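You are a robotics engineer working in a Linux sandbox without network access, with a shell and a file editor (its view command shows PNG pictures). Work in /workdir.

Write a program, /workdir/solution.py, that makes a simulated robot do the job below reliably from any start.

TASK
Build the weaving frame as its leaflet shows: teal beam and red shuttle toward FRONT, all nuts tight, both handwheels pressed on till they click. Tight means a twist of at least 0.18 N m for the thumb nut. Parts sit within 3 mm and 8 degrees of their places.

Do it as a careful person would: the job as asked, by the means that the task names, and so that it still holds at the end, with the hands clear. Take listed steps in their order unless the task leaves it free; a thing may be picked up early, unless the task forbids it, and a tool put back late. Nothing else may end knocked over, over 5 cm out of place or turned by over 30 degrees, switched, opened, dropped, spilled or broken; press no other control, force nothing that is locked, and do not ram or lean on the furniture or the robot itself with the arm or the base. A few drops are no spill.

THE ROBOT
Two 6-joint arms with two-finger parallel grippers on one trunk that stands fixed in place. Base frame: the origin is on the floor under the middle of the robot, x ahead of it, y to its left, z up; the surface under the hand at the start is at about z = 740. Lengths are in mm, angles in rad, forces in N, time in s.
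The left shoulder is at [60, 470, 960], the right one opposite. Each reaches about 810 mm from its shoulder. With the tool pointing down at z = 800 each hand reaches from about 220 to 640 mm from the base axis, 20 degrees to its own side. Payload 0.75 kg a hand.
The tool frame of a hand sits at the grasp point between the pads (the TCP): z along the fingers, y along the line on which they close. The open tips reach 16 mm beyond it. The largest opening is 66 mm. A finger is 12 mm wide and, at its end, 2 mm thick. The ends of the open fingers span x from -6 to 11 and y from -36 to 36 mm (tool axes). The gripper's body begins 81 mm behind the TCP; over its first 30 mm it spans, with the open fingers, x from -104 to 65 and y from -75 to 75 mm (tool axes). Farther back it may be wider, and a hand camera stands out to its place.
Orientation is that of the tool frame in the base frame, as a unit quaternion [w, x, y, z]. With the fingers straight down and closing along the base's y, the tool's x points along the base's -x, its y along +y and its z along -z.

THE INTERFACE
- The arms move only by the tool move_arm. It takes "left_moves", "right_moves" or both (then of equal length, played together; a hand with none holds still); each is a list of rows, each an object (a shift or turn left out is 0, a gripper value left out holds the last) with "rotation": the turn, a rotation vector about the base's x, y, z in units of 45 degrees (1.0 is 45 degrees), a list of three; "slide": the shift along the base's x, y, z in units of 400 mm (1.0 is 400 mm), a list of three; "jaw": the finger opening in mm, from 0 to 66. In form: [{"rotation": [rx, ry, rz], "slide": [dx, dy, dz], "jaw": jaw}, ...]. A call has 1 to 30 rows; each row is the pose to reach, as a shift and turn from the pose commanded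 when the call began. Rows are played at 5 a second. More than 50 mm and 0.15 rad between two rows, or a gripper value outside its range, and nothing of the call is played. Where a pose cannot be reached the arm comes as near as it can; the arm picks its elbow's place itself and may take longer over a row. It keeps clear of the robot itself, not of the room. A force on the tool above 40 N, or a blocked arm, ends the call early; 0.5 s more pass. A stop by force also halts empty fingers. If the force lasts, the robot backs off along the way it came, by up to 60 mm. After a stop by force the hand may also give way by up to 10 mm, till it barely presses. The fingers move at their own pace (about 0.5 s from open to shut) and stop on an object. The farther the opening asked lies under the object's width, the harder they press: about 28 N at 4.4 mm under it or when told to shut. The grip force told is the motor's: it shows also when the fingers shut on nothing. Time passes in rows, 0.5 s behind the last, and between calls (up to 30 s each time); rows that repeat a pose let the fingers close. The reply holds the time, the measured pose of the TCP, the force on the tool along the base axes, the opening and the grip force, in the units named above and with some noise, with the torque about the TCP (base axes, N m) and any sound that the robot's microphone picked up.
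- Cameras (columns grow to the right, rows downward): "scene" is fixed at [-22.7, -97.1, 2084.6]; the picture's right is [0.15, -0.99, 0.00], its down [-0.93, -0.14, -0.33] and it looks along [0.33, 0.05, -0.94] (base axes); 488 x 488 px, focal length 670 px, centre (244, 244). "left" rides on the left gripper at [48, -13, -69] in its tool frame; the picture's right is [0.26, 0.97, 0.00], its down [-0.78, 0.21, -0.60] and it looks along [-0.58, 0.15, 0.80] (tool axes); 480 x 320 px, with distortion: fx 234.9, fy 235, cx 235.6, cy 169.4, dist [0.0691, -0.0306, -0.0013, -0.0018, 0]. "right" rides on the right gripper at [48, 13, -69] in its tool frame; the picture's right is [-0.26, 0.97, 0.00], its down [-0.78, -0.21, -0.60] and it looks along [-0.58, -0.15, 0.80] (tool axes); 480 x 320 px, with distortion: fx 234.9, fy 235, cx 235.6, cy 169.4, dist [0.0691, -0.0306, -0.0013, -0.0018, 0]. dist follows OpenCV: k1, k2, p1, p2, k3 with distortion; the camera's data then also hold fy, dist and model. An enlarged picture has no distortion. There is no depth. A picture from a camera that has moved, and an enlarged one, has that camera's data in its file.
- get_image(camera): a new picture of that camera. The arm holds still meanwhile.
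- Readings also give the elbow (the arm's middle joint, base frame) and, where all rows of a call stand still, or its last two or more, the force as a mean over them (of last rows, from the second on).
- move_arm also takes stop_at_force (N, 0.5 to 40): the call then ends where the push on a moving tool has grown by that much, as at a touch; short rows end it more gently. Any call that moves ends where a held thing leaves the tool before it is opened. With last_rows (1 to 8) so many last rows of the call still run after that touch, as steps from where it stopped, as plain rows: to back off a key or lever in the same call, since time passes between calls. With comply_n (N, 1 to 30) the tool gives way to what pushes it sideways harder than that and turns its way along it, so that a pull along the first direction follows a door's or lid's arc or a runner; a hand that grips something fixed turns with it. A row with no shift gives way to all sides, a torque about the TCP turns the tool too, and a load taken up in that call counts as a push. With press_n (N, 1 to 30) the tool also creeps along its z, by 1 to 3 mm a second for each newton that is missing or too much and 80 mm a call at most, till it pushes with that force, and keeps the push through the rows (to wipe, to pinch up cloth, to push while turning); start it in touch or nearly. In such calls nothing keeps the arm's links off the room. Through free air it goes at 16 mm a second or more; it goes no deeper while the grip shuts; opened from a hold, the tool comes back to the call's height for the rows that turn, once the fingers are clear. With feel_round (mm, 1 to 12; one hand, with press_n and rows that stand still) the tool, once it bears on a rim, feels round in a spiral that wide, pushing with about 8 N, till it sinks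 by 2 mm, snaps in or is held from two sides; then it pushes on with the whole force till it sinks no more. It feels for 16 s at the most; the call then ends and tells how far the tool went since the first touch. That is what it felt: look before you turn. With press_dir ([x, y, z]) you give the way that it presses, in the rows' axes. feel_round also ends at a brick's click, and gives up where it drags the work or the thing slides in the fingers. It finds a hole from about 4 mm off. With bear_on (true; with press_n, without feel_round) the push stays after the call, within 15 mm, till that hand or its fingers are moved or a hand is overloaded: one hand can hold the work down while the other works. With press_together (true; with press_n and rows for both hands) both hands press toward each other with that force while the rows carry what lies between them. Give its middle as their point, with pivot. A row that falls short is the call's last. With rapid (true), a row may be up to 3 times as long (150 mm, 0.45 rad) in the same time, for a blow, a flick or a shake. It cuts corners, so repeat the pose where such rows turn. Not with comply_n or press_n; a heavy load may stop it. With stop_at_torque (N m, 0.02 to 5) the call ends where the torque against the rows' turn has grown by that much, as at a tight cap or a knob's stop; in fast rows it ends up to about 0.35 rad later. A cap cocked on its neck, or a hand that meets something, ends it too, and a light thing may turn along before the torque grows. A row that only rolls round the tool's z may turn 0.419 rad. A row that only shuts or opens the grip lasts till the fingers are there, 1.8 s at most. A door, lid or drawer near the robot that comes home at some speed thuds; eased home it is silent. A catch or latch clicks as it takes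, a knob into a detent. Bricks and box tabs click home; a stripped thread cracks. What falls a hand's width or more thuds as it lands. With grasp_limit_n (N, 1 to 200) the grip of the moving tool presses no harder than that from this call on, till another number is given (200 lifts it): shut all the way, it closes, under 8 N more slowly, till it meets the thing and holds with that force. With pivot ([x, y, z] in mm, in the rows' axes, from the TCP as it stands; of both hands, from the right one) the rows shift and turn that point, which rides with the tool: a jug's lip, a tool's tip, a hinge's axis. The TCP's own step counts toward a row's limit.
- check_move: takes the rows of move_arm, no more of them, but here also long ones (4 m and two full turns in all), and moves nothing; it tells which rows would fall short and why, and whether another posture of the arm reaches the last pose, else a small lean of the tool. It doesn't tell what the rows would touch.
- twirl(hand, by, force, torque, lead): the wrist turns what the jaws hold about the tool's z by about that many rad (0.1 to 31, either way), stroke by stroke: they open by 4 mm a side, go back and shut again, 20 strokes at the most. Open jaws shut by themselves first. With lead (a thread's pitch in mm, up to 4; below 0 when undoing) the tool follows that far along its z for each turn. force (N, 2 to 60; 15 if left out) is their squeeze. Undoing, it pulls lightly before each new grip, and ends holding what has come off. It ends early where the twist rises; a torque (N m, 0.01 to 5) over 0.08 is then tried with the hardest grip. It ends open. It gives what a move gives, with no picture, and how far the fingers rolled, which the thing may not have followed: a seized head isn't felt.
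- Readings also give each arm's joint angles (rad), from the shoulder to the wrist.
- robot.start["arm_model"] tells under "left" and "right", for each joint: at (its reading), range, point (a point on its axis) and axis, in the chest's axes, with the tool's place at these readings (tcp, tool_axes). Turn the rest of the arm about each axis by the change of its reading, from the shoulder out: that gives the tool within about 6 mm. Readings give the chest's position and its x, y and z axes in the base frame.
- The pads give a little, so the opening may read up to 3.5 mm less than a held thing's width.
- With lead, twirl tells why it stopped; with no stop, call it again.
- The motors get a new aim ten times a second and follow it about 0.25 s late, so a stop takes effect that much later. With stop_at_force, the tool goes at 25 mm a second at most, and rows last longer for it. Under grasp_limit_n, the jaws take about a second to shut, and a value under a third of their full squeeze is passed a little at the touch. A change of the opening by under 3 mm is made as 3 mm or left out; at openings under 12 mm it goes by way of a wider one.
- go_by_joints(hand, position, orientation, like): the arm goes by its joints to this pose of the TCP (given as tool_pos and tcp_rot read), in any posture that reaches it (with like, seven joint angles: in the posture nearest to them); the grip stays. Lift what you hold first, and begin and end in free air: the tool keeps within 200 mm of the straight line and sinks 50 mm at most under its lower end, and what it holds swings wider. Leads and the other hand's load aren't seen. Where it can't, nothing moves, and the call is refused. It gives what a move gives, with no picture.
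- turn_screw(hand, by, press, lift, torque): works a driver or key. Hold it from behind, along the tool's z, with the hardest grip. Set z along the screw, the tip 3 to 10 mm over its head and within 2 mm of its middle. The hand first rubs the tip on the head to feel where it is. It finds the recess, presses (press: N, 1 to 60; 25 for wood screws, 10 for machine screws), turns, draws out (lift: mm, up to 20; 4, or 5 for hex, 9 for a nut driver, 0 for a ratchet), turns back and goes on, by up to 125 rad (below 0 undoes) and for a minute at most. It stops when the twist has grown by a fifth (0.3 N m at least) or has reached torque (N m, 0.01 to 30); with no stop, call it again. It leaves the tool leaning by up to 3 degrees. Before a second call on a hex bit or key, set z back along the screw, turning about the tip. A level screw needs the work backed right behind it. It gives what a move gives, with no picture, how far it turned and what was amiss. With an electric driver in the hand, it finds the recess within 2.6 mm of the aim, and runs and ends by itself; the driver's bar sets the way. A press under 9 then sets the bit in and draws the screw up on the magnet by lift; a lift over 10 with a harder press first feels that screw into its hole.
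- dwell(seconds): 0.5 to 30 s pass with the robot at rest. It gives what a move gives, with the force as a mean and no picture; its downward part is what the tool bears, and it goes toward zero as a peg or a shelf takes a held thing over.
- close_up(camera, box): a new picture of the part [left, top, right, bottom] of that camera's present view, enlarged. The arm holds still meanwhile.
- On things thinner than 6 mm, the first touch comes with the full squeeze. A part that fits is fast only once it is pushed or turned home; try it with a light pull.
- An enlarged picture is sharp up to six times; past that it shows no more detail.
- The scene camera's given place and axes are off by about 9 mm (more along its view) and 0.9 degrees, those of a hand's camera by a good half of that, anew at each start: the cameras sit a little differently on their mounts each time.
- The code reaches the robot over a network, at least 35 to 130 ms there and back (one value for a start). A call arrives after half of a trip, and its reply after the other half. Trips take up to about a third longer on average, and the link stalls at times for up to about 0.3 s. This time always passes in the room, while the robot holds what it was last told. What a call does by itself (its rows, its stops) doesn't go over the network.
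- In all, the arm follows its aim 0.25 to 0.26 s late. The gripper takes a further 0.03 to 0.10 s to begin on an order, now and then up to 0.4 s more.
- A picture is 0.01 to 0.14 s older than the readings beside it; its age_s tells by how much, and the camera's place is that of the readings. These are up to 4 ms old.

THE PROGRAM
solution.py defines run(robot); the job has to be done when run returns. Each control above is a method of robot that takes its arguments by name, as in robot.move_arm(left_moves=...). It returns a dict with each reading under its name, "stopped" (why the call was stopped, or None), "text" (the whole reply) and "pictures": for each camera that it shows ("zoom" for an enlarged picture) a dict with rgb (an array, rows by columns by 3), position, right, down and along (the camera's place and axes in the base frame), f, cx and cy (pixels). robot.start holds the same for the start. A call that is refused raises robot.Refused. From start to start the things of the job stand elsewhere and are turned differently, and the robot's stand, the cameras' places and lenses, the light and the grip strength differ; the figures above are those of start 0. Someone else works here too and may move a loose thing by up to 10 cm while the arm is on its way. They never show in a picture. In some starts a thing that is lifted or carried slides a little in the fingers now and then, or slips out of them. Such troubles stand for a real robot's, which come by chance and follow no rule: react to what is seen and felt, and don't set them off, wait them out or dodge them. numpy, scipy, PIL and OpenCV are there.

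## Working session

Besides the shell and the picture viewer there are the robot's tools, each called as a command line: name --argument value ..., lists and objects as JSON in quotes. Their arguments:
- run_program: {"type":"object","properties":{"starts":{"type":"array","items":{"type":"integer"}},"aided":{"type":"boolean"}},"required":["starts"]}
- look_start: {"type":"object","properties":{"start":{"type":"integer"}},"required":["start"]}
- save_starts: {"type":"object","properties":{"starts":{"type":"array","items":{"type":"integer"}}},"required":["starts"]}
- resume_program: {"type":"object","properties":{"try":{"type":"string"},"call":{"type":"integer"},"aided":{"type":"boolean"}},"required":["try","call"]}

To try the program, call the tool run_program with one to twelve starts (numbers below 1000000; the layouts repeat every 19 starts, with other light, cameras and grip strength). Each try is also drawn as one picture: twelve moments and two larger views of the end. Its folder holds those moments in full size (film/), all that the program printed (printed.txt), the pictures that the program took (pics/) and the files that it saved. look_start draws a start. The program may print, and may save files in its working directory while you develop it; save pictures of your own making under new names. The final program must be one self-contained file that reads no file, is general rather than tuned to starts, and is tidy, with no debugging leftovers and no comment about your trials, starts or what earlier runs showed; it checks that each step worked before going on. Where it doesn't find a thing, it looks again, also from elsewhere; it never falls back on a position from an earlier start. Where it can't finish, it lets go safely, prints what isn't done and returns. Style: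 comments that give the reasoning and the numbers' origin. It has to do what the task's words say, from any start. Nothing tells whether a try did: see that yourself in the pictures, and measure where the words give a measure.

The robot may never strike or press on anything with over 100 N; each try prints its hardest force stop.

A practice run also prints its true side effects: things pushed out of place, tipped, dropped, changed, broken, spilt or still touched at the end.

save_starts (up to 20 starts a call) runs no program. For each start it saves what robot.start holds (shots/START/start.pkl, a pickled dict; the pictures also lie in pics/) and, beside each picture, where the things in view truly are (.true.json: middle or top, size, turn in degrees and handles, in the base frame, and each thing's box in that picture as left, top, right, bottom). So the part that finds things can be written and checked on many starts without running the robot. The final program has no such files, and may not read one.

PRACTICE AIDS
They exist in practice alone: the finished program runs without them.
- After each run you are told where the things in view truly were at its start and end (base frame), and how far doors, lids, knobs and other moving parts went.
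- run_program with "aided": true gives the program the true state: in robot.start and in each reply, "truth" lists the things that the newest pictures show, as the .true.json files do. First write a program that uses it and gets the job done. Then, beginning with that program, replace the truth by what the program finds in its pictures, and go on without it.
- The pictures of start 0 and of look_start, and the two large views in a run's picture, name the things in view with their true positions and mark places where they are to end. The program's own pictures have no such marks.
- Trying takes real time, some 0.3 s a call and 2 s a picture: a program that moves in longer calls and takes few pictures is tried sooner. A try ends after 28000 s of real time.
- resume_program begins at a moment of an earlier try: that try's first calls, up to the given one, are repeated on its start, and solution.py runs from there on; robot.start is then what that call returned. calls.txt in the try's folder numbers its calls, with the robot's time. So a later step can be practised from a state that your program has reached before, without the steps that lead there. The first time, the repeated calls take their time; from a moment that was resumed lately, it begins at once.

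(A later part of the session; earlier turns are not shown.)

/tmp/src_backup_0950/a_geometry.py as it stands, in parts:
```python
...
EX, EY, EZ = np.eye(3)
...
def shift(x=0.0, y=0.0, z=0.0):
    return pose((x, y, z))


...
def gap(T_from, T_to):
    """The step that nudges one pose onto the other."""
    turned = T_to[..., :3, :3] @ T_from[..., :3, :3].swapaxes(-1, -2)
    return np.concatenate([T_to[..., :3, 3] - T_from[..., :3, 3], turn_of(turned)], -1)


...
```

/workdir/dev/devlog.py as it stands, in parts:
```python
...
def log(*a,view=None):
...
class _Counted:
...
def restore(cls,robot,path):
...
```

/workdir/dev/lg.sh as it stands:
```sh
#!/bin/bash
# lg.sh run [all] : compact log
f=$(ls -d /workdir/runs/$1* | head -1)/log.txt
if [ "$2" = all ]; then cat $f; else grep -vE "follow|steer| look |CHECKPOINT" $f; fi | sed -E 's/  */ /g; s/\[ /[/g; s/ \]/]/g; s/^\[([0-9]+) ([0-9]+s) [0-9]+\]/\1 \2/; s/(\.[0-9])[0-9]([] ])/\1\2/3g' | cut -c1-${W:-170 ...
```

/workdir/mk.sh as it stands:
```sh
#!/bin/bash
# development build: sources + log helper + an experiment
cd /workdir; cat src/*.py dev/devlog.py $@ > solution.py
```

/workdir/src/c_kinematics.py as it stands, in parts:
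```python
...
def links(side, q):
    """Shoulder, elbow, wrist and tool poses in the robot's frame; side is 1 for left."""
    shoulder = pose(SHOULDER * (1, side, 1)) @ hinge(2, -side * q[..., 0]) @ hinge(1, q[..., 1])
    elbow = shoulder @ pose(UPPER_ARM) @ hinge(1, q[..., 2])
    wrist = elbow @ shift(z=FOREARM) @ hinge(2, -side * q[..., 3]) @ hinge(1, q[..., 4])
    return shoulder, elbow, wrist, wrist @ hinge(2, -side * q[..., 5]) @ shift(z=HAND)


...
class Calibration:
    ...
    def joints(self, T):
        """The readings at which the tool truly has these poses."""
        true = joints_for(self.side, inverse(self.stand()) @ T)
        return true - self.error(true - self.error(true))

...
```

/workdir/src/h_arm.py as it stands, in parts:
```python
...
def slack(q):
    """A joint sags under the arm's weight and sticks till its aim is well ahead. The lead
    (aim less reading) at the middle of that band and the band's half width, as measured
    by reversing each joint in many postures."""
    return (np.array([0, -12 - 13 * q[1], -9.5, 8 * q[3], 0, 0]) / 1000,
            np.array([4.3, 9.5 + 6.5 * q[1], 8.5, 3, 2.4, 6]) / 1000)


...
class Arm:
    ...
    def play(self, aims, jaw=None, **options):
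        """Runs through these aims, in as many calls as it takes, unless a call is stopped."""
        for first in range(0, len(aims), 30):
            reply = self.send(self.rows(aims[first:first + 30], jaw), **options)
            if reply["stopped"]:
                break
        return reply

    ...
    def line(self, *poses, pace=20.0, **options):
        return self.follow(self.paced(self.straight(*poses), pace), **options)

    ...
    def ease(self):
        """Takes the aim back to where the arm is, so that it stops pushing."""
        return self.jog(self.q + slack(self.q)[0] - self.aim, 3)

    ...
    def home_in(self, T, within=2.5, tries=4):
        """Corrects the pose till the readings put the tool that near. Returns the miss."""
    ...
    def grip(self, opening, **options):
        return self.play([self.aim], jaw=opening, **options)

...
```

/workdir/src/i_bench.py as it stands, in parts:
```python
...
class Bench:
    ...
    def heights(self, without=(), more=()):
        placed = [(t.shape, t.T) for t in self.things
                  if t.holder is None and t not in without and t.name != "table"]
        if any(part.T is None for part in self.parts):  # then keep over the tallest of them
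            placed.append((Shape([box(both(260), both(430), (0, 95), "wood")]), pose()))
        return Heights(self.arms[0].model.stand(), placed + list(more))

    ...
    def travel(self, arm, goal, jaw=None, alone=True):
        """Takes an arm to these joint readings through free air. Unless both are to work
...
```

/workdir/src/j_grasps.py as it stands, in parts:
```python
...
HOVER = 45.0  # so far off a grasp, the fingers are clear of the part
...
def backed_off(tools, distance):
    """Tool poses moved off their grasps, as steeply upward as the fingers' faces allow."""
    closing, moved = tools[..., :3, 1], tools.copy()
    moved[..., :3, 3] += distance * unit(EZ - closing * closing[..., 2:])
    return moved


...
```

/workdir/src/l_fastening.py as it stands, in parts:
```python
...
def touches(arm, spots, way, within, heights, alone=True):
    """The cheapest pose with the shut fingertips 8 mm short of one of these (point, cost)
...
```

View /workdir/pics/a.png

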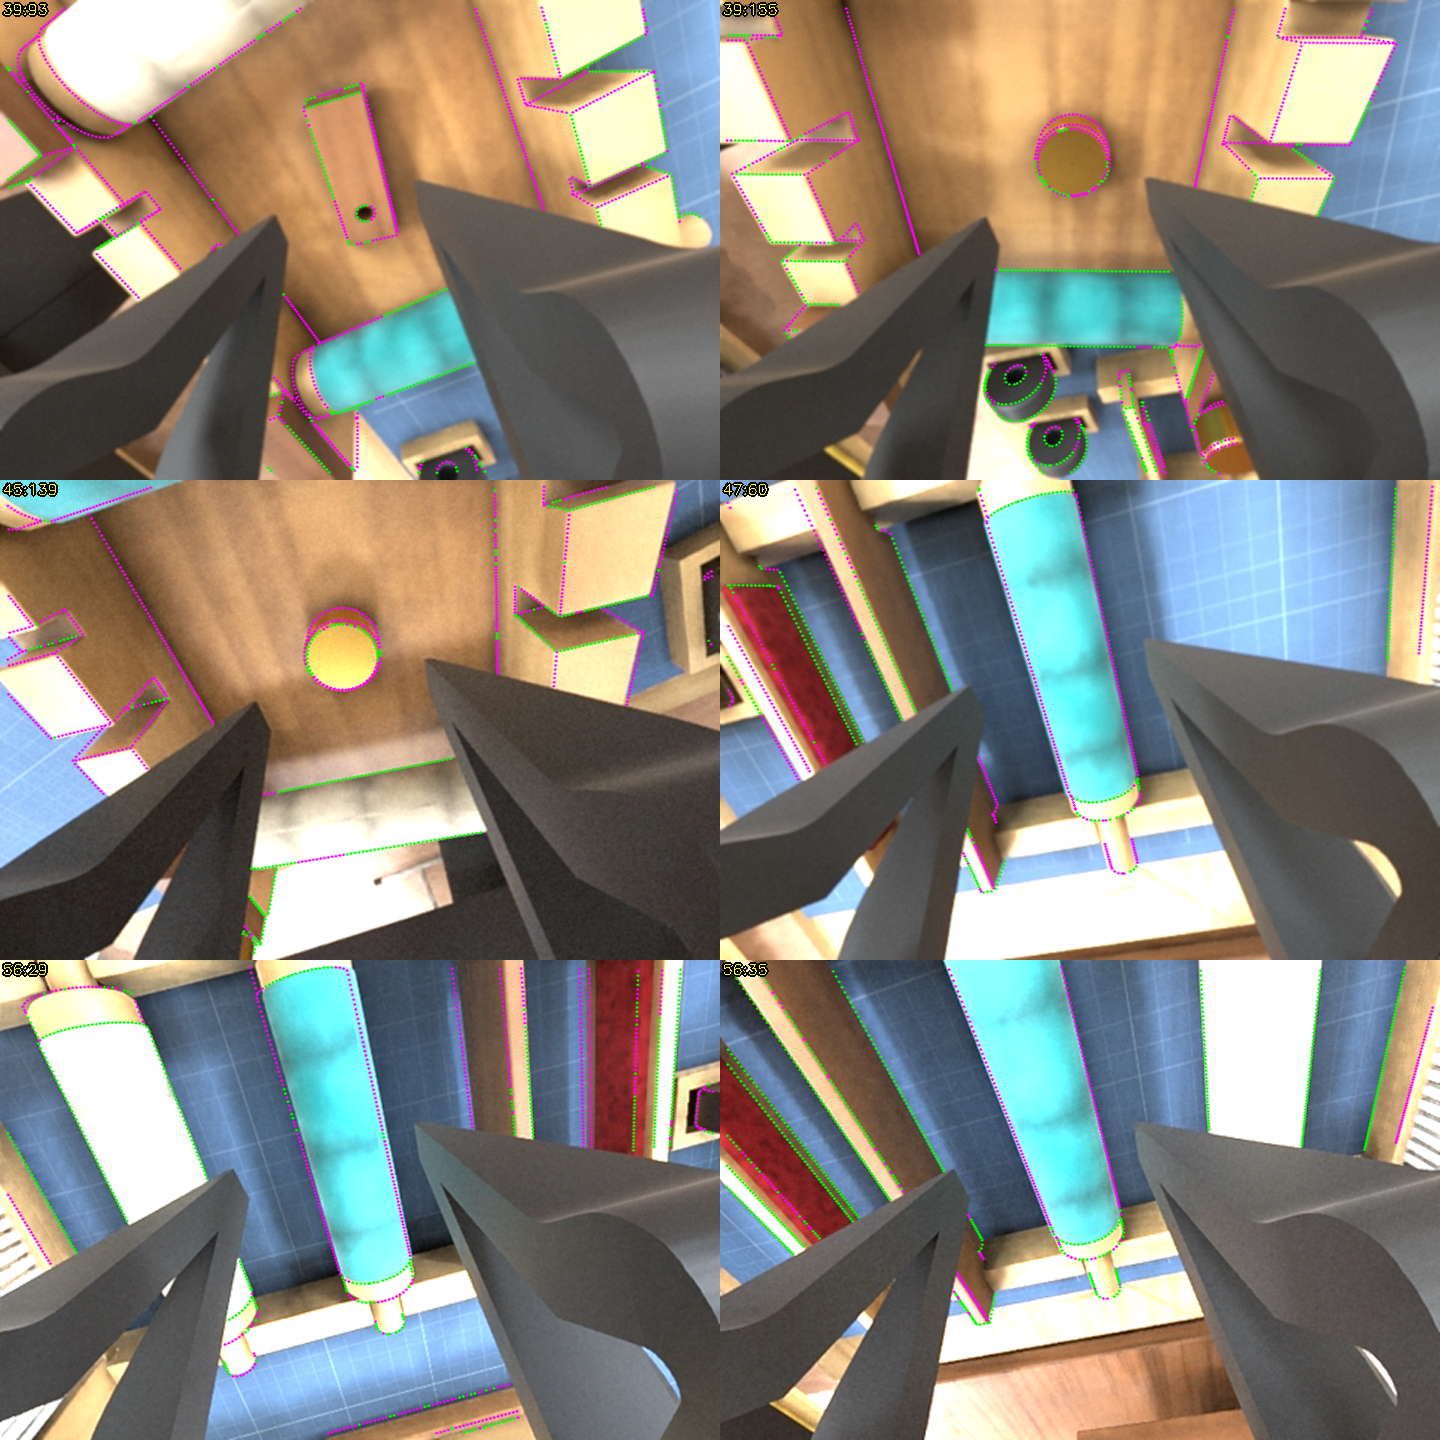

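```bash
cd /workdir; for s in 38 39 41 45 48 51 53 56; do W=200 dev/lg.sh 049_start$s all | grep -B4 -E "TROUBLE the fingers did" | grep -E "steer|reached|TROUBLE" | cut -d' ' -f3- | sed -E 's/steer \[([^ ]+ [^ ]+ [^ ]+)[^]]*\] \[[^]]*\] (.*)/(\1) F\2/; s/TROUBLE the fingers did not get round the/!/' | tr '\n' ' ' | sed -E "s/(! [a-z]+) /\1\n$s /g" | sed "1s/^/$s /"; echo; done | grep '!'; for s in 38 45 53; do W=120 dev/lg.sh 049_start$s all | grep -B5 -E "TROUBLE a nut is not" | grep -E "look|measure|stroke|peck" | cut -d' ' -f1,3-; done;  for s in 40 48; do W=170 dev/lg.sh 049_start$s all | grep -B4 -E "TROUBLE the left arm was held" | cut -d' ' -f1,3-; done
```

```text
38 (-0.33 -1.28 -4.2) F[1.4 -0.6 1.6] (1.64 0.32 0.9) F[-4.5 1.8 0.9] (2.36 1.16 4.1) F[-1.8 1. 1.1] reached [0.21 -0.94 4.3] ! cap
38 (0.19 0.91 -5.1) F[0.5 -0.5 1.1] (0.68 -0.09 -2.0) F[0.6 0.9 0.7] (1.55 -0.31 1.3) F[0.2 -1.1 1.4] reached [1.74 -2.02 2.7] ! cap
38 (-0.65 0.15 -4.6) F[1.2 -0. 0.3] (-0.4 0.06 -2.51) F[1.3 -0.4 1.7] (3.41 -1.26 3.1) F[-5.6 2.7 1.2] reached [-1.1 0.55 3.88] ! cap
39 (0.07 0.54 -6.1) F[-3.7 -1.7 0.6] (-1.59 -0.95 -4.3) F[0.1 -0.7 1.3] (-1.97 -0.61 -1.4) F[0.2 -0.3 0.9] reached [0.65 2.84 2.3] ! cream
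41 (0.54 -0.66 -5.6) F[0.7 0.1 1.5] (1.62 2.61 3.6) F[-2.4 -1.9 0.9] (0.28 0.8 3.5) F[-1.9 -1.3 -0.3] reached [1.18 -0.66 3.3] ! base
41 (-1.3 -0.18 -5.77) F[-0.5 1.4 1.] (-0.75 -0.17 -3.1) F[1.7 -0.4 0.9] (1. -0.13 1.91) F[-0.5 0.5 0.7] reached [-3.35 -2.48 3.6] ! heddle
45 (-0.49 0.42 -4.6) F[0.6 -0.7 0.9] (0.77 -0.68 -1.0) F[-0.5 2.7 0.7] (2.38 -1.85 3.3) F[-3.6 4.2 0.5] reached [-0.84 0.17 3.7] ! base
48 (0.72 -0.78 -5.1) F[0.2 0.8 1.3] (0.49 1.06 -1.1) F[-0.3 -0.6 0.2] (0.77 2.59 3.4) F[-4.2 -4.4 1.5] reached [-1.83 1.2 3.05] ! cap
51 (-0.36 0.05 -4.8) F[-0.3 1.7 1.1] (0.27 0.83 -1.1) F[-0.6 -0.4 0.9] (1.72 2.03 4.2) F[-4.7 -4.6 0.9] reached [4.15 -1.36 2.3] ! base
53 (-0.14 0.81 -5.3) F[-0. -0.2 1.1] (-0.11 0.2 -2.03) F[0.7 -0.8 1.4] (1.7 -1.53 1.98) F[-3.8 0.8 1.1] reached [-2.09 0.66 4.0] ! side
53 (-0. -0.68 -4.17) F[0.1 -0.2 1.2] (0.36 -0.54 -1.5) F[-1. 0.6 0.2] (1.48 -1.91 4.9) F[-5.5 6.9 -0.6] reached [-2.27 -0.68 3.7] ! base
53 (0.02 0.19 -5.3) F[-1.2 -1.9 1.3] (-0.11 -0.97 -3.2) F[0.6 1.2 0.4] (0.42 0.23 1.4) F[-1.4 -1.5 0.8] reached [-1.78 2.44 4.2] ! base
53 (-0.57 0.2 -3.94) F[1. -0.8 1.3] (3.78 -3.05 2.3) F[-5.8 4.2 -0.4] (1.31 -1.26 2.6) F[-5.7 5.3 -0.4] reached [-1.09 -1.71 3.4] ! nut
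56 (0.64 -0.62 -4.2) F[-1.3 -3.3 0.7] (-0.69 -0.94 -4.5) F[-0.5 -1.4 0.9] (-0.78 -0.79 -0.9) F[0.6 1.8 1.7] reached [0.34 -2.11 2.9] ! nut
56 (0.24 1.43 -3.0) F[-0.4 -1.3 0.9] (-0.32 -0.29 -2.2) F[-0.6 -1.3 1.1] (-0.51 -0.68 -2.1) F[-0.5 -0.6 1.4] reached [0.49 -2.14 2.9] ! nut
56 (0.58 0.25 -4.6) F[0.2 0.7 0.9] (0.5 0.33 -1.42) F[-0.0 0.9 1.6] (1.36 1.75 2.9) F[-1.8 -6.2 0.7] reached [0.35 0.31 4.3] ! nut
942 stroke 5.25 2.69 False 0.0 [4.3 5.4 4.9] 24.8
945 #153 look right True [-0.1 -0.1 0.2 -0.5 -1.8 -0.3] 1
945 measure base 13 tries 0 0.21 [0.05 -1.2 -0.0 0.0 0.0 -9.6]
945 measure nut 1 tries 4 0.24 [-0.39 -0.2 0.9 0.1 -0.1 -0.]
1010 stroke 1.19 2.69 False 0.0 [-4.5 -2.7 4.2] 25.1
1013 #162 look right True [0. 0.1 -0.2 -0.9 -1.5 -0.3] 1
1013 measure base 13 tries 0 0.17 [-0.45 -1.4 0.0 0.1 0.0 -16.0]
1013 measure nut 1 tries 4 0.38 [-1.29 -3.0 2.7 1.4 -0.3 0.]
955 >> 'stopped in row 6 (right hand): the torque grew by the amount asked; the commanded pose is now the measured
955 stroke 3.72 -1.99 True -0.2 [-0.5 -0.0 0.3] 24.6
957 #153 look right True [0.1 0.2 -0. -0. -0.7 1.3] 1
957 measure base 13 tries 0 0.64 [0.13 -0.7 0.0 0.0 0.1 2.3]
957 measure nut 1 tries 4 0.49 [-0.9 -1.16 0.1 0.5 -0.2 -0.]
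1128 stroke 1.66 2.69 False 0.0 [-1.0 -1.7 7.1] 25.2
1131 #180 look left True [-0.7 0.1 0.4 -2. -1.6 -7.8] 26
1131 measure base 13 tries 0 0.33 [-1.92 0.3 -0. -0.1 -0.2 -6.1]
1131 measure nut 1 tries 4 0.67 [-6.05 -2.9 0.0 0.3 -1.5 0.]
478 measure cap 1 tries 0 1.03 [0.15 0.4 -0.4 -28.5 -11.1 -0.8]
479 >> 'stopped in row 1 (left hand): the held thing left the tool; the commanded pose is now the measured one' stopped in row 1 (left hand): the held thing left the
479 follow left 35 [-139.5 1.76 -4.87 1579.4 355.9 -241.4] [2. -1.0 -1.]
479 travel [-0.54 -0.35 0.5 1.6 -1.3 -1.0]
479 TROUBLE the left arm was held up on its way
306 #65 look left True [-0. 0.1 -0.2 -1.3 -0. 0.7] 0
306 measure cap 1 tries 0 0.91 [-0.71 -0.3 0.3 16.6 28.7 -2.1]
308 follow left 51 [4.54 -3.25 4.9 2.9 10.5 0.5] [-0. -0.7 1.1]
308 travel [0.01 -0.04 0.0 -0.0 -0.0 0.0]
308 TROUBLE the left arm was held up on its way
```

```bash
cd /workdir; for s in 53 38; do W=200 dev/lg.sh 049_start$s all | grep -B5 -E "TROUBLE the fingers did" | grep -E "follow|steer|reached|TROUBLE" | cut -d' ' -f1,3- | head -13; done; W=170 dev/lg.sh 049_start40 all | grep -A14 -E "TROUBLE the left arm was held" | cut -d' ' -f1,3- | cut -c1-110;  grep -B3 "left arm was held" runs/049_start48/log.txt | cut -c1-200; cat src/c_kinematics.py | head -60
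```

```text
139 steer [0.96 0.43 -3.7 -1.9 -1.2 2.2] [-3.6 -9.1 -1. 3.5 -2.4 -6.] [-1.2 -0.7 1.5]
140 steer [-0.14 0.81 -5.3 2. 3.6 1.0] [-2.9 -8.0 -0.6 -0.9 -0.7 -2.7] [-0. -0.2 1.1]
141 steer [-0.11 0.2 -2.03 1.8 3.1 1.4] [-2.0 -7.2 -2.3 -2.7 1.0 0.5] [0.7 -0.8 1.4]
142 steer [1.7 -1.53 1.98 -5.4 -6.4 2.1] [-1.5 -12.0 -4.4 0.7 -2.6 1.1] [-3.8 0.8 1.1]
143 reached [-2.09 0.66 4.0]
143 TROUBLE the fingers did not get round the side
275 steer [1.04 1.23 -4.6 2.0 -3.9 2.3] [4.3 -9.5 -1. -6.9 -2.4 6.] [1. -1.6 0.6]
276 steer [-0. -0.68 -4.17 -5.1 1.5 0.1] [4.6 -7.7 -8.1 -2.1 1.2 2.7] [0.1 -0.2 1.2]
277 steer [0.36 -0.54 -1.5 -4.1 0.5 -2.0] [4.2 -7.4 -9.3 -1.2 -0.1 0.3] [-1. 0.6 0.2]
278 steer [1.48 -1.91 4.9 -12.2 -5.6 -1.8] [4.1 -14.2 -10.8 -2.3 -3.6 0.9] [-5.5 6.9 -0.6]
279 reached [-2.27 -0.68 3.7]
279 TROUBLE the fingers did not get round the base
549 steer [-0.44 -1.3 -6.69 -4.4 5.2 -3.4] [2.3 -8.8 -1. -4.9 -2.4 6.] [-0.5 -2.2 0.4]
348 steer [-0.71 -1.15 -3.0 -1.3 2.2 0.6] [4.2 -9.4 -1. -2.9 -2.4 6.] [0.7 -0.8 1.9]
349 steer [-0.33 -1.28 -4.2 -2.1 0.7 0.8] [4.1 -8.9 -3.1 1.7 -0.9 5.4] [1.4 -0.6 1.6]
350 steer [1.64 0.32 0.9 -1.6 -6.8 1.9] [1.5 -13.7 -3.3 3.1 -2.7 4.2] [-4.5 1.8 0.9]
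351 steer [2.36 1.16 4.1 -0.6 -12.1 0.8] [0.8 -22.4 3.1 -2.5 -9.8 5.1] [-1.8 1. 1.1]
352 reached [0.21 -0.94 4.3]
352 TROUBLE the fingers did not get round the cap
377 steer [-0.05 0.49 -4.4 3.5 -2.6 -3.1] [4.0 -7.3 -1.6 7.1 -2.4 -6.] [0.8 0.4 1.6]
378 steer [0.19 0.91 -5.1 4.1 -3.6 -3.5] [3.4 -7.1 -1.5 4.5 -3.3 -8.1] [0.5 -0.5 1.1]
379 steer [0.68 -0.09 -2.0 -1.8 0.8 -1.8] [2.9 -3.6 -7.9 5.6 2.7 -7.8] [0.6 0.9 0.7]
380 steer [1.55 -0.31 1.3 -3.1 -1.1 3.1] [3.0 -6.6 -8.1 7.7 -0.1 -6.3] [0.2 -1.1 1.4]
381 reached [1.74 -2.02 2.7]
381 TROUBLE the fingers did not get round the cap
433 steer [-0.42 1.83 -3.3 0.1 -3.6 2.0] [4.0 -7.9 -1. -3.8 -2.4 6.] [2.2 -0.2 1.7]
479 TROUBLE the left arm was held up on its way
479 CHECKPOINT 479
482 follow left 5 [1.23 -0.61 3.5 -0.2 -2.4 -5.7] [4. -1.0 -2.8]
483 follow left 5 [0.13 -0.82 -0.4 -2.4 -6.6 4.5] [-0.6 0.6 -2.2]
485 follow left 23 [-0.61 1.15 0.3 2.6 -2.3 2.5] [1.1 -1.4 1.7]
486 follow right 14 [-0.56 0.06 1.9 7.0 -1.0 3.0] [-3.4 -6.6 -1.0]
487 #91 look right True [-0.3 -0. -0.1 0.1 -0.3 0.2] 0
487 frame 0.81 [0.1 0.24 -0.3 7.6 -5.4 2.5]
487 measure base 8 tries 0 0.83 [-0.05 -0.4 0.0 0.0 -0.2 1.3]
488 follow right 14 [0.3 -1.74 -1.6 -2.41 9.9 -1.8] [1.0 2.2 1.3]
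489 follow left 15 [0.73 1.2 1.33 0.0 -0.4 6.9] [-6.5 2.6 -0.2]
490 #92 look left True [0.3 -0.1 0.1 0.7 1.1 -0.3] 0
490 found cap 0.88 [119.2 233.4 7.6] [-0.14 -0.0 0.9] 31
490 CHECKPOINT 490
490 MOVE cap left 4.61 to [-85.55 7.6 22.0] lean [-0.2 0. -0.9]
[306 382s 519]   measure cap 1 tries 0 0.91 [-0.71 -0.31  0.39 16.63 28.7  -2.14]
[308 394s 528]    follow left 51 [ 4.54 -3.25  4.98  2.99 10.5   0.53] [-0.  -0.7  1.1]
[308 394s 528] travel [ 0.01 -0.04  0.09 -0.01 -0.05  0.02]
[308 394s 528] TROUBLE the left arm was held up on its way

# ======================================================================================
# The arms' geometry, from robot.start["arm_model"] and the cameras' data.
# ======================================================================================

SHOULDER = np.array([60.0, 470.0, 960.0])  # the left one; the right is its mirror image
UPPER_ARM, FOREARM, HAND = np.array([60.0, 0.0, 300.0]), 300.0, 199.8
LOWEST = np.array([-3.054, -1.815, 0.035, -3.054, -1.83, -3.054])
HIGHEST = np.array([3.054, 1.2217, 3.107, 3.054, 2.2, 3.054])
CAMERA_AT = np.array([47.8, -13.0, -69.3])  # left camera in its tool frame
CAMERA_AXES = np.array([[0.2563, 0.9666, 0], [-0.7753, 0.2055, -0.5972], [-0.5772, 0.153, 0.8021]])


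def hinge(axis, angles):
    """Turns about the y (1) or z (2) axis, one matrix for each angle."""
    a, b = (axis + 1) % 3, (axis + 2) % 3
    T = np.tile(np.eye(4), np.shape(angles) + (1, 1))
    T[..., a, a] = T[..., b, b] = np.cos(angles)
    T[..., b, a], T[..., a, b] = np.sin(angles), -np.sin(angles)
    return T


def links(side, q):
    """Shoulder, elbow, wrist and tool poses in the robot's frame; side is 1 for left."""
    shoulder = pose(SHOULDER * (1, side, 1)) @ hinge(2, -side * q[..., 0]) @ hinge(1, q[..., 1])
    elbow = shoulder @ pose(UPPER_ARM) @ hinge(1, q[..., 2])
    wrist = elbow @ shift(z=FOREARM) @ hinge(2, -side * q[..., 3]) @ hinge(1, q[..., 4])
    return shoulder, elbow, wrist, wrist @ hinge(2, -side * q[..., 5]) @ shift(z=HAND)


def joints_for(side, T):
    """Joint angles, elbow up, for tool poses in the robot's frame. A pose that is too far
    away gives a nearly straight arm."""
    w = T[..., :3, 3] - T[..., :3, 2] * HAND - SHOULDER * (1, side, 1)
    heading, out = np.arctan2(w[..., 1], w[..., 0]), np.hypot(w[..., 0], w[..., 1])
    upper, crank = np.linalg.norm(UPPER_ARM), np.arctan2(UPPER_ARM[0], UPPER_ARM[2])
    cosine = ((w ** 2).sum(-1) - upper ** 2 - FOREARM ** 2) / (2 * upper * FOREARM)
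    bend = np.arccos(np.clip(cosine, -1, 0.99))
    lift = (np.arctan2(out, w[..., 2]) - crank
            - np.arctan2(FOREARM * np.sin(bend), upper + FOREARM * np.cos(bend)))
    M = hinge(1, -lift - bend - crank) @ hinge(2, -heading) @ T
    return np.stack([-side * heading, lift, bend + crank,
                     -side * np.arctan2(M[..., 1, 2], M[..., 0, 2]),
                     np.arccos(np.clip(M[..., 2, 2], -1, 1)),
                     -side * np.arctan2(M[..., 2, 1], -M[..., 2, 0])], -1)


def nominal_mount(side):
    axes = CAMERA_AXES * (1, side, 1) * np.array([[side], [1], [1]])
    return pose(CAMERA_AT * (1, side, 1), Rotation.from_matrix(axes.T).as_matrix())


class Calibration:
    """Where an arm's tool truly is, in the mat's frame, for given joint readings.

    Unknown are a zero error for each joint, the sag of three joints under the arm's
    weight, the robot's place by the mat and the camera's seat on the gripper. They are
    fitted anew to all camera poses that have been measured on the mat's grid."""

    SPREAD = np.r_[[0.04] * 6, [0.01] * 3, 30, 30, 4, 0.004, 0.004, 0.04, [0.4] * 3, [0.004] * 3]
```

```bash
cd /workdir; awk '/MOVE nut/{n++} n==4' runs/049_start40/log.txt | head -60 | tail -42 | sed -E 's/  */ /g' | cut -c1-110; for s in 38 39 40 41 45 47 48 53 56; do grep stroke runs/049_start$s/log.txt | awk '{printf "%s%s ", $5, ($7=="True"?"T":"")}'; echo; done | cut -c1-260
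```

```text
[644 870s 1302] peck 0 height 27.66 True [ 2.97 -0.77 -27.66 1.33 -0.74 0. ]
[645 872s 1303] follow left 4 [ 1.41 -0.11 0.78 -0.89 -1. -0.44] [ 0.3 -0.8 0.2]
[645 872s 1303] steer [ 1.43 -0.13 -1.39 -0.89 -1. -0.44] [-3.35 -7.98 -1. 2.07 -2.4 -2.55] [ 0.3 -0.8 0.2]
[646 872s 1304] steer [ 0.68 -0.67 -2. -2.68 -1.32 1.14] [-1.89 -8.47 -2.46 -1.76 -3.4 0.89] [-0.49 2. 0.61]
[647 873s 1304] steer [ 0.66 -0.23 -2. -0.87 -0.77 0.17] [-2.09 -6.75 -4.28 -3.16 -2.92 0.78] [-0.6 0.4 1. ]
[648 874s 1305] steer [-0.97 -0.47 -1.86 -3.13 5.37 1.96] [-1.78 -6.94 -3.37 1.78 -3.72 2.03] [ 0.2 -0.8 1.1]
[649 874s 1306] steer [-1.18 -0.73 -1.44 -4.16 5.16 1.78] [-1.34 -5.66 -4.49 5.46 -4.06 2.95] [0.8 0.79 1.4 ]
[650 875s 1307] steer [-0.15 0.25 -2. -1.03 0.22 0.06] [-1.45 -6.42 -4.06 4.06 -2.52 2.65] [0.6 0.1 0.7]
[651 876s 1309] steer [-0.14 0.15 -1.43 -1.44 0.08 0.09] [-1.4 -4.59 -5.58 4.24 -1.16 2.74] [ 0.3 -0.4 1. ]
[652 877s 1312] lowered 5.42 of 6.5 owed 0.6 [-0.23 0.05 -5.42 -2.66 -0.7 -0.06] [-0.6 -0.31 5.3 ]
[653 877s 1312] #118 look left True [-0.1 0.1 0.5 -0. -0.5 0.9] 0
[653 877s 1312] measure base 10 tries 0 0.44 [-0.03 0.06 -0.03 0.13 -0.02 0.05]
[653 877s 1312] measure nut 1 tries 2 0.71 [ 0.32 -0.1 0.17 -0.16 0.8 0. ]
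[653 877s 1312] peck 1 height 5.84 False [ 0.73 0.6 -5.84 -1.7 -1.11 0. ]
[656 887s 1338] CHECKPOINT 656
[658 890s 1340] #119 look left True [ 0.1 0.1 0.4 -0. -0.5 -0.6] 1
[658 890s 1340] measure base 11 tries 0 0.52 [-0.6 0.07 -0.06 0.04 -0.08 -0.36]
[658 890s 1340] measure nut 1 tries 1 0.74 [-0.23 -0.56 0.24 0.36 -0.36 -0.01]
[658 890s 1340] steer [ 2.14 0.58 7.74 -2.39 -19.6 -0.05] [ -0.13 -20.48 -4.02 0.83 1.35 11.33] [0.8 0.1 0.3]
[659 892s 1341] steer [ -0.44 -0.73 2.79 -4.27 -10.63 -7.47] [ 1.55 -38.31 -2.87 2.58 -0.49 5.26] [ 2.18 -4.41
[660 892s 1341] steer [ 0.6 -0.73 1.79 -4.01 -14.66 -7.85] [ 1.29 -40.6 -2.66 0.81 -2.94 -0.28] [ 0.79 -1.3 -1
[661 893s 1341] steer [ 0.69 -0.4 1.35 -1.67 -15.61 -4.68] [ 1.6 -39.68 -2.97 -2.02 -4.76 -1.77] [-0.11 -2.5 -
[665 904s 1370] stroke 4.63 2.69 False 0.09 [ 2.38 -5.6 -3.01] 24.5
[668 908s 1374] #120 look left True [-0.1 -0. 0.2 -0.7 0.3 -0.9] 0
[668 908s 1374] measure base 11 tries 0 0.56 [ 0.17 -0.49 -0.03 -0.32 0.05 8.41]
[668 908s 1374] measure nut 1 tries 1 0.74 [-0.04 -0.08 0.01 0.24 0.13 -0. ]
[668 908s 1374] steer [ 2.72 1.47 -2.76 12.22 -17.83 -0.06] [ 0.2 -35.82 0.95 1.46 -2.79 5.51] [ 2.18 -4.71 -1
[669 909s 1375] steer [ 0.58 0.98 -2.54 10.97 -10.67 -0.57] [ 1.37 -7.52 0.75 -1.56 -1.87 6.7 ] [1. 0.59 1.7 ]
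[670 910s 1375] steer [-0.62 -0.55 1.31 0.8 -5.85 0.57] [ 1.25 -11.01 1.32 3.8 -2.85 6.26] [-0.59 3. 0.41]
[671 910s 1376] steer [-0.63 -0.64 1.41 0.46 -5.95 0.55] [ 1.31 -11.05 1.1 6.46 -3.86 6.14] [-0.19 1.9 0.61]
[672 911s 1376] steer [ 0.45 0.33 1.75 4.9 -10.46 -0.01] [ 1.09 -11.3 0.35 3.28 -1.57 6.43] [ 0.6 -0.91 1. ]
[676 922s 1408] stroke 3.78 2.69 False 0.09 [ 1.6 -0.12 3.2 ] 24.5
[679 926s 1411] #121 look left False [0. 0. 0. 0. 0. 0.] False
[679 926s 1412] measure base 11 tries 0 0.55 [-0.45 0.06 0.02 -0.29 0.17 -6.37]
[679 926s 1412] measure nut 1 tries 0 0.77 [ 0.03 -0.15 0.24 0.27 0.09 -0. ]
[679 926s 1412] steer [ 3.31 0.67 6.32 0.12 -23.97 -0.08] [ -0.7 -19.01 -2.52 2.32 -0.07 9.62] [0.4 1. 0.5]
[680 927s 1412] steer [ 1.4 -1.03 4.31 -7.06 -18.29 -5.02] [ 0.56 -42.76 0.93 -0.85 -6.26 6.58] [ 1.38 -3.61 -
[684 938s 1444] stroke 3.17 2.69 False 0.07 [-0.1 0.81 -3.7 ] 24.8
[687 942s 1448] #122 look left True [-0.2 -0.1 0.3 0.5 0.5 -2. ] 1
[687 942s 1448] measure base 11 tries 0 0.55 [-0.21 -0.34 0.03 -0.21 0.12 3.19]
[687 942s 1448] measure nut 1 tries 0 0.76 [-0.09 -0.02 -0.08 -0.13 0.23 -0. ]
[687 942s 1448] steer [ 1.73 1.54 -5.33 13.45 -18.03 -0.07] [ 0.59 -34.41 2.28 0.41 -3.73 10.38] [ 1.79 -3.41 
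4.06 3.7 2.95 1.92 1.18 0.22 -0.11T 4.62 4.34 3.72 2.9 1.98 0.81 0.1T 5.6 4.69 3.78 2.74 1.79 0.71 -0.23T 5.25 4.47 3.57 2.81 2.01 1.19 0.08T 
4.99 4.2 3.52 2.65 1.6 0.92 0.2T 4.57 3.95 3.27 2.51 1.54 0.86 0.02T 5.57 4.61 4.0 2.93 2.1 1.34 0.46T 5.02 4.31 3.64 2.75 1.84 1.07 0.3T 
4.52 3.77 2.91 2.16 1.38 0.67 -0.2T 4.63 3.78 3.17 2.23 1.4 0.44 -0.49T 5.11 4.44 3.59 2.86 1.99 1.11 0.21T 5.31 4.72 4.08 3.39 2.61 1.52 0.72T 
4.82 4.36 3.31 2.44 1.45 0.38 -0.19T 5.08 4.77 4.27 3.44 2.71 1.7 0.9T 4.79 4.38 3.7 2.76 1.95 1.1 0.29T 5.18 4.31 3.33 2.55 1.62 0.72 -0.15T 
4.92 4.31 3.52 2.52 1.66 1.01 0.25T 5.35 4.75 3.59 3.11 2.17 1.12 0.33T 5.22 4.41 3.47 2.72 1.89 1.19 0.39T 6.42 6.02 5.72 5.26 4.66 4.07 3.72T 3.26 0.99T 
4.94 4.16 3.24 2.44 1.5 0.61 -0.05T 5.23 4.43 3.79 3.08 2.18 1.31 0.54T 4.64 3.91 3.25 2.51 1.85 0.72 0.1T 5.06 4.2 3.66 2.98 2.21 1.19 0.46T 
4.97 4.18 3.37 2.58 1.48 0.57 -0.13T 4.86 4.1 3.45 2.58 1.8 0.82 0.01T 5.09 4.14 2.94 2.1 1.2 0.37 -0.34T 4.9 4.11 3.5 2.71 2.02 1.22 0.64T 
4.33 3.87 2.83 1.99 0.84 0.34 -0.18T 4.48 3.66 2.95 2.29 1.48 0.9 -0.11T 4.88 3.69 2.84 2.14 1.25 0.44 -0.4T 4.68 3.8 3.11 2.36 1.66 0.97 0.05T 
5.31 4.78 4.03 3.13 2.19 1.39 0.51T 5.13 4.28 3.53 2.8 2.05 1.23 0.33T 5.31 4.48 3.49 2.68 1.72 0.85 0.22T 5.77 4.68 3.84 2.98 2.16 1.26 0.55T 
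```

```bash
cd /workdir; W=170 dev/lg.sh 049_start51 | awk '/MOVE cap/{n++} n>=2' | grep -E "MOVE|peck|lowered|TROUBLE|found|PLAN|gripped" | head -60 | cut -d' ' -f1,3- | cut -c1-120
```

```text
343 MOVE cap right 8.87 to [-95. -70.] lean [0. -0.71 -0.7]
350 gripped 55.4 56
355 peck 0 height 44.92 False [-0.91 -1.6 -44.9 2.7 -0.4 3.0]
363 lowered 20.72 of 16.5 owed 5.4 [0.09 0.2 -20.7 -0.3 -1.3 1.8] [-3.9 -1.9 8.4]
364 peck 1 height 21.0 False [0.79 0.42 -21. -0.2 -0.6 12.1]
372 lowered 20.7 of 16.5 owed 5.39 [-0.99 -0. -20.7 -2.5 -12.6 -4.5] [1.7 3.7 7.1]
373 peck 2 height 20.56 False [-0.02 0.1 -20.5 -4.3 -10.9 0.2]
385 lowered 20.85 of 16.5 owed 10.09 [-0.7 -0.1 -20.8 -2.3 -20.4 -3.8] [0.2 1.8 7.9]
386 peck 3 height 21.03 False [0.27 0.4 -21.0 -4.4 -19.4 -7.3]
392 lowered 21.6 of 16.5 owed 2.96 [0.59 0.6 -21.6 -1.8 -14.5 1.8] [-2.4 0.9 8.6]
395 peck 4 height 17.48 True [-4.1 3.03 -17.4 -38.6 -22.7 7.7]
405 lowered 21.69 of 16.5 owed 6.12 [0.5 -0.2 -21.6 14.6 -0.8 -5.4] [-4.2 -5.1 9.0]
407 peck 5 height 21.92 False [1.34 0.5 -21.9 14.6 -0.6 -8.4]
413 lowered 21.88 of 16.5 owed 4.66 [-0.1 0.3 -21.8 20.8 10.7 -3.4] [-0.6 1.5 9.5]
415 peck 6 height 21.99 False [0.35 1.1 -21.9 17.3 13.8 -13.5]
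419 lowered 21.77 of 16.5 owed 2.77 [0.4 0.3 -21.7 12.0 21.8 5.0] [-1.8 -1.2 8.1]
421 peck 7 height 21.83 False [1.68 0.7 -21.8 13.6 23.6 6.5]
428 lowered 21.49 of 16.5 owed 5.13 [0.1 0.6 -21.4 7.8 24.6 3.0] [-2.2 -0.8 9.1]
430 peck 8 height 21.85 False [1.41 0.4 -21.8 5.8 27.7 1.5]
435 lowered 21.82 of 16.5 owed 4.51 [-0.1 -0.3 -21.8 6.6 13.5 2.4] [-2.0 -1.3 7.5]
437 peck 9 height 21.9 False [1.26 -0.26 -21.9 1.8 14.3 -4.7]
443 lowered 21.92 of 16.5 owed 5.14 [-0.5 0.1 -21.9 3.8 25.4 -0.9] [-0.1 0.1 8.2]
445 peck 10 height 21.82 False [1.27 0.4 -21.8 2.8 27.5 5.2]
451 lowered 21.84 of 16.5 owed 3.47 [0.8 0.6 -21.8 2.7 26.0 3.5] [-1.7 -0.0 9.5]
453 peck 11 height 21.78 True [2.44 0.9 -21.7 3.4 26.6 12.9]
453 TROUBLE the cap does not go in
460 MOVE cap right 5.38 to [95. -70.] lean [0. -0.71 -0.7]
463 peck 0 height 40.58 False [0.72 -0.9 -40.5 0.8 0.5 -9.9]
474 lowered 20.28 of 16.5 owed 10.46 [-0.4 -0.5 -20.2 -17. 1.5 2.7] [-7.4 -2.2 7.8]
475 peck 1 height 20.64 False [0.13 0.7 -20.6 -14.8 2.5 2.1]
484 lowered 20.61 of 16.5 owed 11.34 [-0.5 0.0 -20.6 -33.3 -1.5 -2.5] [-3.1 -1.3 7.6]
485 peck 2 height 20.82 False [-0.4 1.02 -20.8 -31.4 0.1 0.9]
498 lowered 20.6 of 16.5 owed 12.39 [-0.74 -0.3 -20.6 -29.8 -4.2 1.8] [2.0 0.7 9.2]
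499 peck 3 height 20.97 False [-0.6 0.78 -20.9 -31.7 -3.1 3.0]
508 lowered 20.89 of 16.5 owed 8.41 [-0.2 -0.2 -20.8 -41.0 -10.5 3.1] [-5.2 -2.7 8.8]
511 peck 4 height 20.93 False [-0.07 1.5 -20.9 -41.1 -11.2 4.9]
516 lowered 20.74 of 16.5 owed 5.43 [-0.0 0.1 -20.7 -57.3 -12.4 -1.] [-7.8 -4.1 9.8]
518 peck 5 height 20.63 False [0.15 0.2 -20.6 -56.4 -13.3 0.3]
532 lowered 16.84 of 16.5 owed 11.12 [-0.4 -0.6 -16.8 -15.9 -9.4 1.0] [8.7 5.7 4.9]
534 peck 6 height 16.74 False [-0.23 -0.7 -16.7 -15.9 -6.0 -3.8]
540 lowered 0.42 of 0 owed 0.22 [3.0 1.2 -0.4 -9.3 -23.4 -2.1] [-5.1 -2.0 3.6]
542 peck 7 height 0.6 False [-0.54 -1.17 -0.6 -13.8 -23.0 0.4]
545 PLAN [(-28, 81, -43), (-78, 113, -83)] [] 34.58
576 MOVE cap left 3.38 to [-95. -70.] lean [0. -0.26 -0.9]
584 gripped 55.4 56
588 peck 0 height 36.64 False [2.63 -0.2 -36.6 -7.5 -0.3 3.3]
595 lowered 16.73 of 16.5 owed 2.19 [0.0 -0.0 -16.7 2.2 -0.5 -1.7] [1.0 -2.6 0.6]
596 peck 1 height 16.7 False [-0.03 -0.81 -16.7 2.6 -0.2 3.3]
610 lowered -0.21 of 0 owed 5.05 [0.7 -0.0 0.2 -7.8 -3.1 0.7] [-2.4 2.1 3.3]
611 peck 2 height -0.34 False [0.2 -0.98 0.3 -1.8 -2.6 3.7]
614 PLAN [(-77, 109, -83)] [] 33.54
643 MOVE cap left 14.73 to [80.96 233.8 10.] lean [0. 0.8 -0.5]
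646 TROUBLE the cap is not where it was
656 found cap 0.53 [221.6 311.3 -1.6] [-0.12 0.0 0.9] 14
656 TROUBLE no way to bring the cap to its place
661 TROUBLE no way to bring the cap to its place
665 TROUBLE no way to bring the cap to its place
669 TROUBLE no way to bring the cap to its place
673 TROUBLE no way to bring the cap to its place
677 TROUBLE no way to bring the cap to its place
```

```bash
cd /workdir; ls runs/049_start39/state | sort -n | tr '\n' ' '; cat src/a_geometry.py | sed -n 1,82p | grep -E "^def |^[A-Z]|import|\"\"\""; sed -n 60,124p src/c_kinematics.py
cat > dev/e40.py <<'E'
def run(robot):
    b=restore(Job,_Counted(robot),'/workdir/runs/049_start39/state/44.pkl'); _LOG['limit']=900
    data=[]
    for arm,spot,lean in ((b.arms[0],(-60,90,0),0),(b.arms[1],(-70,-90,0),0)):
        c,tool=touches(arm,[(np.array(spot,float),0)],-EZ,35,b.heights())
        log('tool',c,tool[:3,2])
        arm.grip(0); b.travel(arm,arm.model.joints(backed_off(tool,HOVER))); arm.line(tool,shift(z=-7)@tool,pace=10)
        def rec(tag):
            r=_LOG['last']; data.append((arm.side,tag,arm.aim.copy(),arm.q.copy(),np.array(r[arm.name+'_ft_force']),np.array(r[arm.name+'_wrist_torque'])))
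            log(tag,1e3*(arm.aim-arm.q),arm.force,arm.torque,arm.tool[:3,3])
        K0=np.array([80,80,80,40,40,20.]); q0=arm.q.copy()
        J=gap(links(arm.side,q0)[3],links(arm.side,q0+1e-5*np.eye(6))[3])/1e-5*np.r_[[1e-3]*3,1,1,1]
        for w in [(0,0,-6,0,0,0),(0,0,-12,0,0,0),(0,0,-18,0,0,0),(0,0,-24,0,0,0),(6,0,-24,0,0,0),(-6,0,-24,0,0,0),(0,6,-24,0,0,0),(0,-6,-24,0,0,0),(0,0,-24,0,0,.1),(0,0,-24,0,0,-.1),(0,0,-24,.5,0,0),(0,0,-24,-.5,0,0),(0,0,-24,0,.5,0),(0,0,-24,0,-.5,0),(0,0,-12,0,0,0),(0,0,-3,0,0,0)]:
            aim=q0+slack(q0)[0]+J@np.array(w,float)/K0
            rep=arm.play(list(np.linspace(arm.aim,aim,4)[1:])+[aim]*3); rec(str(w))
            if rep['stopped']: break
        arm.ease(); arm.home_in(shift(z=50)@arm.tool)
    _pk.dump(data,open('k.pkl','wb'))
E
./mk.sh dev/e40.py
```

```text
44.pkl 55.pkl 61.pkl 89.pkl 106.pkl 123.pkl 157.pkl 234.pkl 272.pkl 279.pkl 289.pkl 321.pkl 371.pkl 412.pkl 451.pkl 474.pkl 494.pkl 512.pkl 515.pkl 521.pkl 563.pkl 566.pkl 578.pkl 604.pkl 662.pkl 687.pkl 755.pkl 774.pkl 798.pkl 866.pkl 894.pkl 918.pkl 922.pkl 930.pkl 952.pkl 1016.pkl 1073.pkl 1081.pkl 1154.pkl 1162.pkl 1197.pkl 1214.pkl 1236.pkl 1246.pkl 1256.pkl 1266.pkl 1285.pkl 1307.pkl import collections
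import itertools
import re
import cv2
import numpy as np
from scipy.spatial.transform import Rotation
DEG = np.pi / 180
EX, EY, EZ = np.eye(3)
def turn(vector):
    """Rotation matrix of a rotation vector."""
def turn_of(matrix):
    """Rotation vector of a rotation matrix or a pose, or of each in a row of them."""
def pose(position=(0, 0, 0), rotation=None):
def shift(x=0.0, y=0.0, z=0.0):
def spin(axis, angle):
def flat(x, y, z, yaw):
def inverse(T):
    """The true inverse: with a transpose, rounding errors would triple at every fit."""
def carry(T, points):
def yaw_of(T):
def wrap(angle):
def unit(v):
def nudge(T, step):
    """T shifted by step[:3] and turned about its own origin by step[3:] (outer axes)."""
def gap(T_from, T_to):
    """The step that nudges one pose onto the other."""
def size_of(step):
    """A step's length in mm and its turn in degrees."""
    SPREAD = np.r_[[0.04] * 6, [0.01] * 3, 30, 30, 4, 0.004, 0.004, 0.04, [0.4] * 3, [0.004] * 3]

    def __init__(self, side, stand, mount):
        self.side, self.first_stand, self.first_mount = side, stand, mount
        self.values = np.zeros(len(self.SPREAD))
        self.doubt = np.diag(self.SPREAD ** 2)
        self.readings, self.poses, self.weights = [], [], []

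    def stand(self, values=None):
        values = self.values if values is None else values
        return nudge(self.first_stand, values[9:15])

    def mount(self, values=None):
        values = self.values if values is None else values
        return nudge(self.first_mount, values[15:])

    def error(self, q, values=None):
        values = self.values if values is None else values
        upper = np.sin(q[..., 1] + 0.2)
        fore = np.sin(q[..., 1] + q[..., 2])
        hand = np.sin(q[..., 1] + q[..., 2] + q[..., 4])
        error = np.zeros(q.shape) + values[:6]
        error[..., 1] += values[6] * (upper + fore / 2 - 1.2)
        error[..., 2] += values[7] * (fore + hand / 4 - 1.0)
        error[..., 4] += values[8] * hand
        return error

    def tool(self, q, values=None):
        return self.stand(values) @ links(self.side, q + self.error(q, values))[3]

    def camera(self, q, values=None):
        return self.tool(q, values) @ self.mount(values)

    def joints(self, T):
        """The readings at which the tool truly has these poses."""
        true = joints_for(self.side, inverse(self.stand()) @ T)
        return true - self.error(true - self.error(true))

    def slopes(self, q):
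        camera = self.camera(q)
        return np.stack([gap(camera, self.camera(q, self.values + step)) / 1e-5
                         for step in np.eye(len(self.values)) * 1e-5], -1)

    def camera_doubt(self, q):
        slopes = self.slopes(q)
        return slopes @ self.doubt @ slopes.T + MODEL_DOUBT

    def learn(self, q, camera, doubt):
        self.readings.append(q)
        self.poses.append(camera)
        self.weights.append(np.linalg.inv(doubt + MODEL_DOUBT))
        q, poses, weights = (np.array(v) for v in (self.readings, self.poses, self.weights))
        for round_ in range(3):
            miss, slopes = gap(self.camera(q), poses), self.slopes(q)
            # After the first round, poses that disagree with the rest lose their say.
            odd = np.einsum("ni,nij,nj->n", miss, weights, miss) * (round_ > 0)
            weighted = (weights / (1 + odd / 40)[:, None, None]) @ slopes
            information = np.einsum("nia,nib->ab", weighted, slopes) + np.diag(self.SPREAD ** -2)
            push = np.einsum("nia,ni->a", weighted, miss) - self.values / self.SPREAD ** 2
            self.doubt = np.linalg.inv(information)
            self.values = self.values + self.doubt @ push


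# What the fitted model leaves over: 0.3 mm and 0.1 degrees.
MODEL_DOUBT = np.diag([0.3 ** 2] * 3 + [0.0015 ** 2] * 3)
```

resume_program --try "049_start39" --call 44

```text
start 39: the program ran to its end; ended at 122 s after 34 calls; force stops 1, the hardest at 43 N; side effects: none; picture: runs/050_start39/film.png
truly, at the start (base frame, mm): frame base middle [534.0, -102.0, 790.0], turned 5.0 degrees; frame side middle [520.0, 75.0, 771.0], turned -91.0 degrees; frame side middle [520.0, 137.0, 771.0], turned -89.0 degrees; teal cloth beam middle [507.0, -332.0, 771.0], turned 0.0 degrees; cream warp beam middle [573.0, -332.0, 771.0], turned 0.0 degrees; bearing cap middle [380.0, 290.0, 754.0], turned 29.0 degrees; bearing cap middle [510.0, 196.0, 760.0], turned -24.0 degrees; bearing cap middle [585.0, 289.0, 751.0], turned 166.0 degrees; bearing cap middle [648.0, 196.0, 755.0], turned 75.0 degrees; heddle middle [628.0, -325.0, 796.0], turned -90.0 degrees; shed stick middle [452.0, -325.0, 773.0], turned -90.0 degrees; red stick shuttle middle [405.0, -325.0, 773.0], turned -90.0 degrees; handwheel middle [346.0, -230.0, 772.0], turned -161.0 degrees; handwheel middle [346.0, -300.0, 772.0], turned -161.0 degrees; thumb nut middle [355.0, 190.0, 757.0], turned -90.0 degrees; thumb nut middle [355.0, 128.0, 757.0], turned -90.0 degrees
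truly, at the end (base frame, mm): frame base middle [532.0, -102.0, 790.0], turned 6.0 degrees; frame side middle [520.0, 75.0, 771.0], turned -91.0 degrees; frame side middle [520.0, 137.0, 771.0], turned -89.0 degrees; teal cloth beam middle [507.0, -332.0, 771.0], turned 0.0 degrees; cream warp beam middle [573.0, -332.0, 771.0], turned 0.0 degrees; bearing cap middle [380.0, 290.0, 754.0], turned 29.0 degrees; bearing cap middle [510.0, 196.0, 760.0], turned -24.0 degrees; bearing cap middle [585.0, 289.0, 751.0], turned 166.0 degrees; bearing cap middle [648.0, 196.0, 754.0], turned 75.0 degrees; heddle middle [628.0, -325.0, 796.0], turned -90.0 degrees; shed stick middle [452.0, -325.0, 773.0], turned -90.0 degrees; red stick shuttle middle [405.0, -325.0, 773.0], turned -90.0 degrees; handwheel middle [346.0, -230.0, 772.0], turned -161.0 degrees; thumb nut middle [355.0, 190.0, 757.0], turned -90.0 degrees; thumb nut middle [355.0, 128.0, 757.0], turned -90.0 degrees; thumb nut middle [355.0, 66.0, 757.0], turned -90.0 degrees
```

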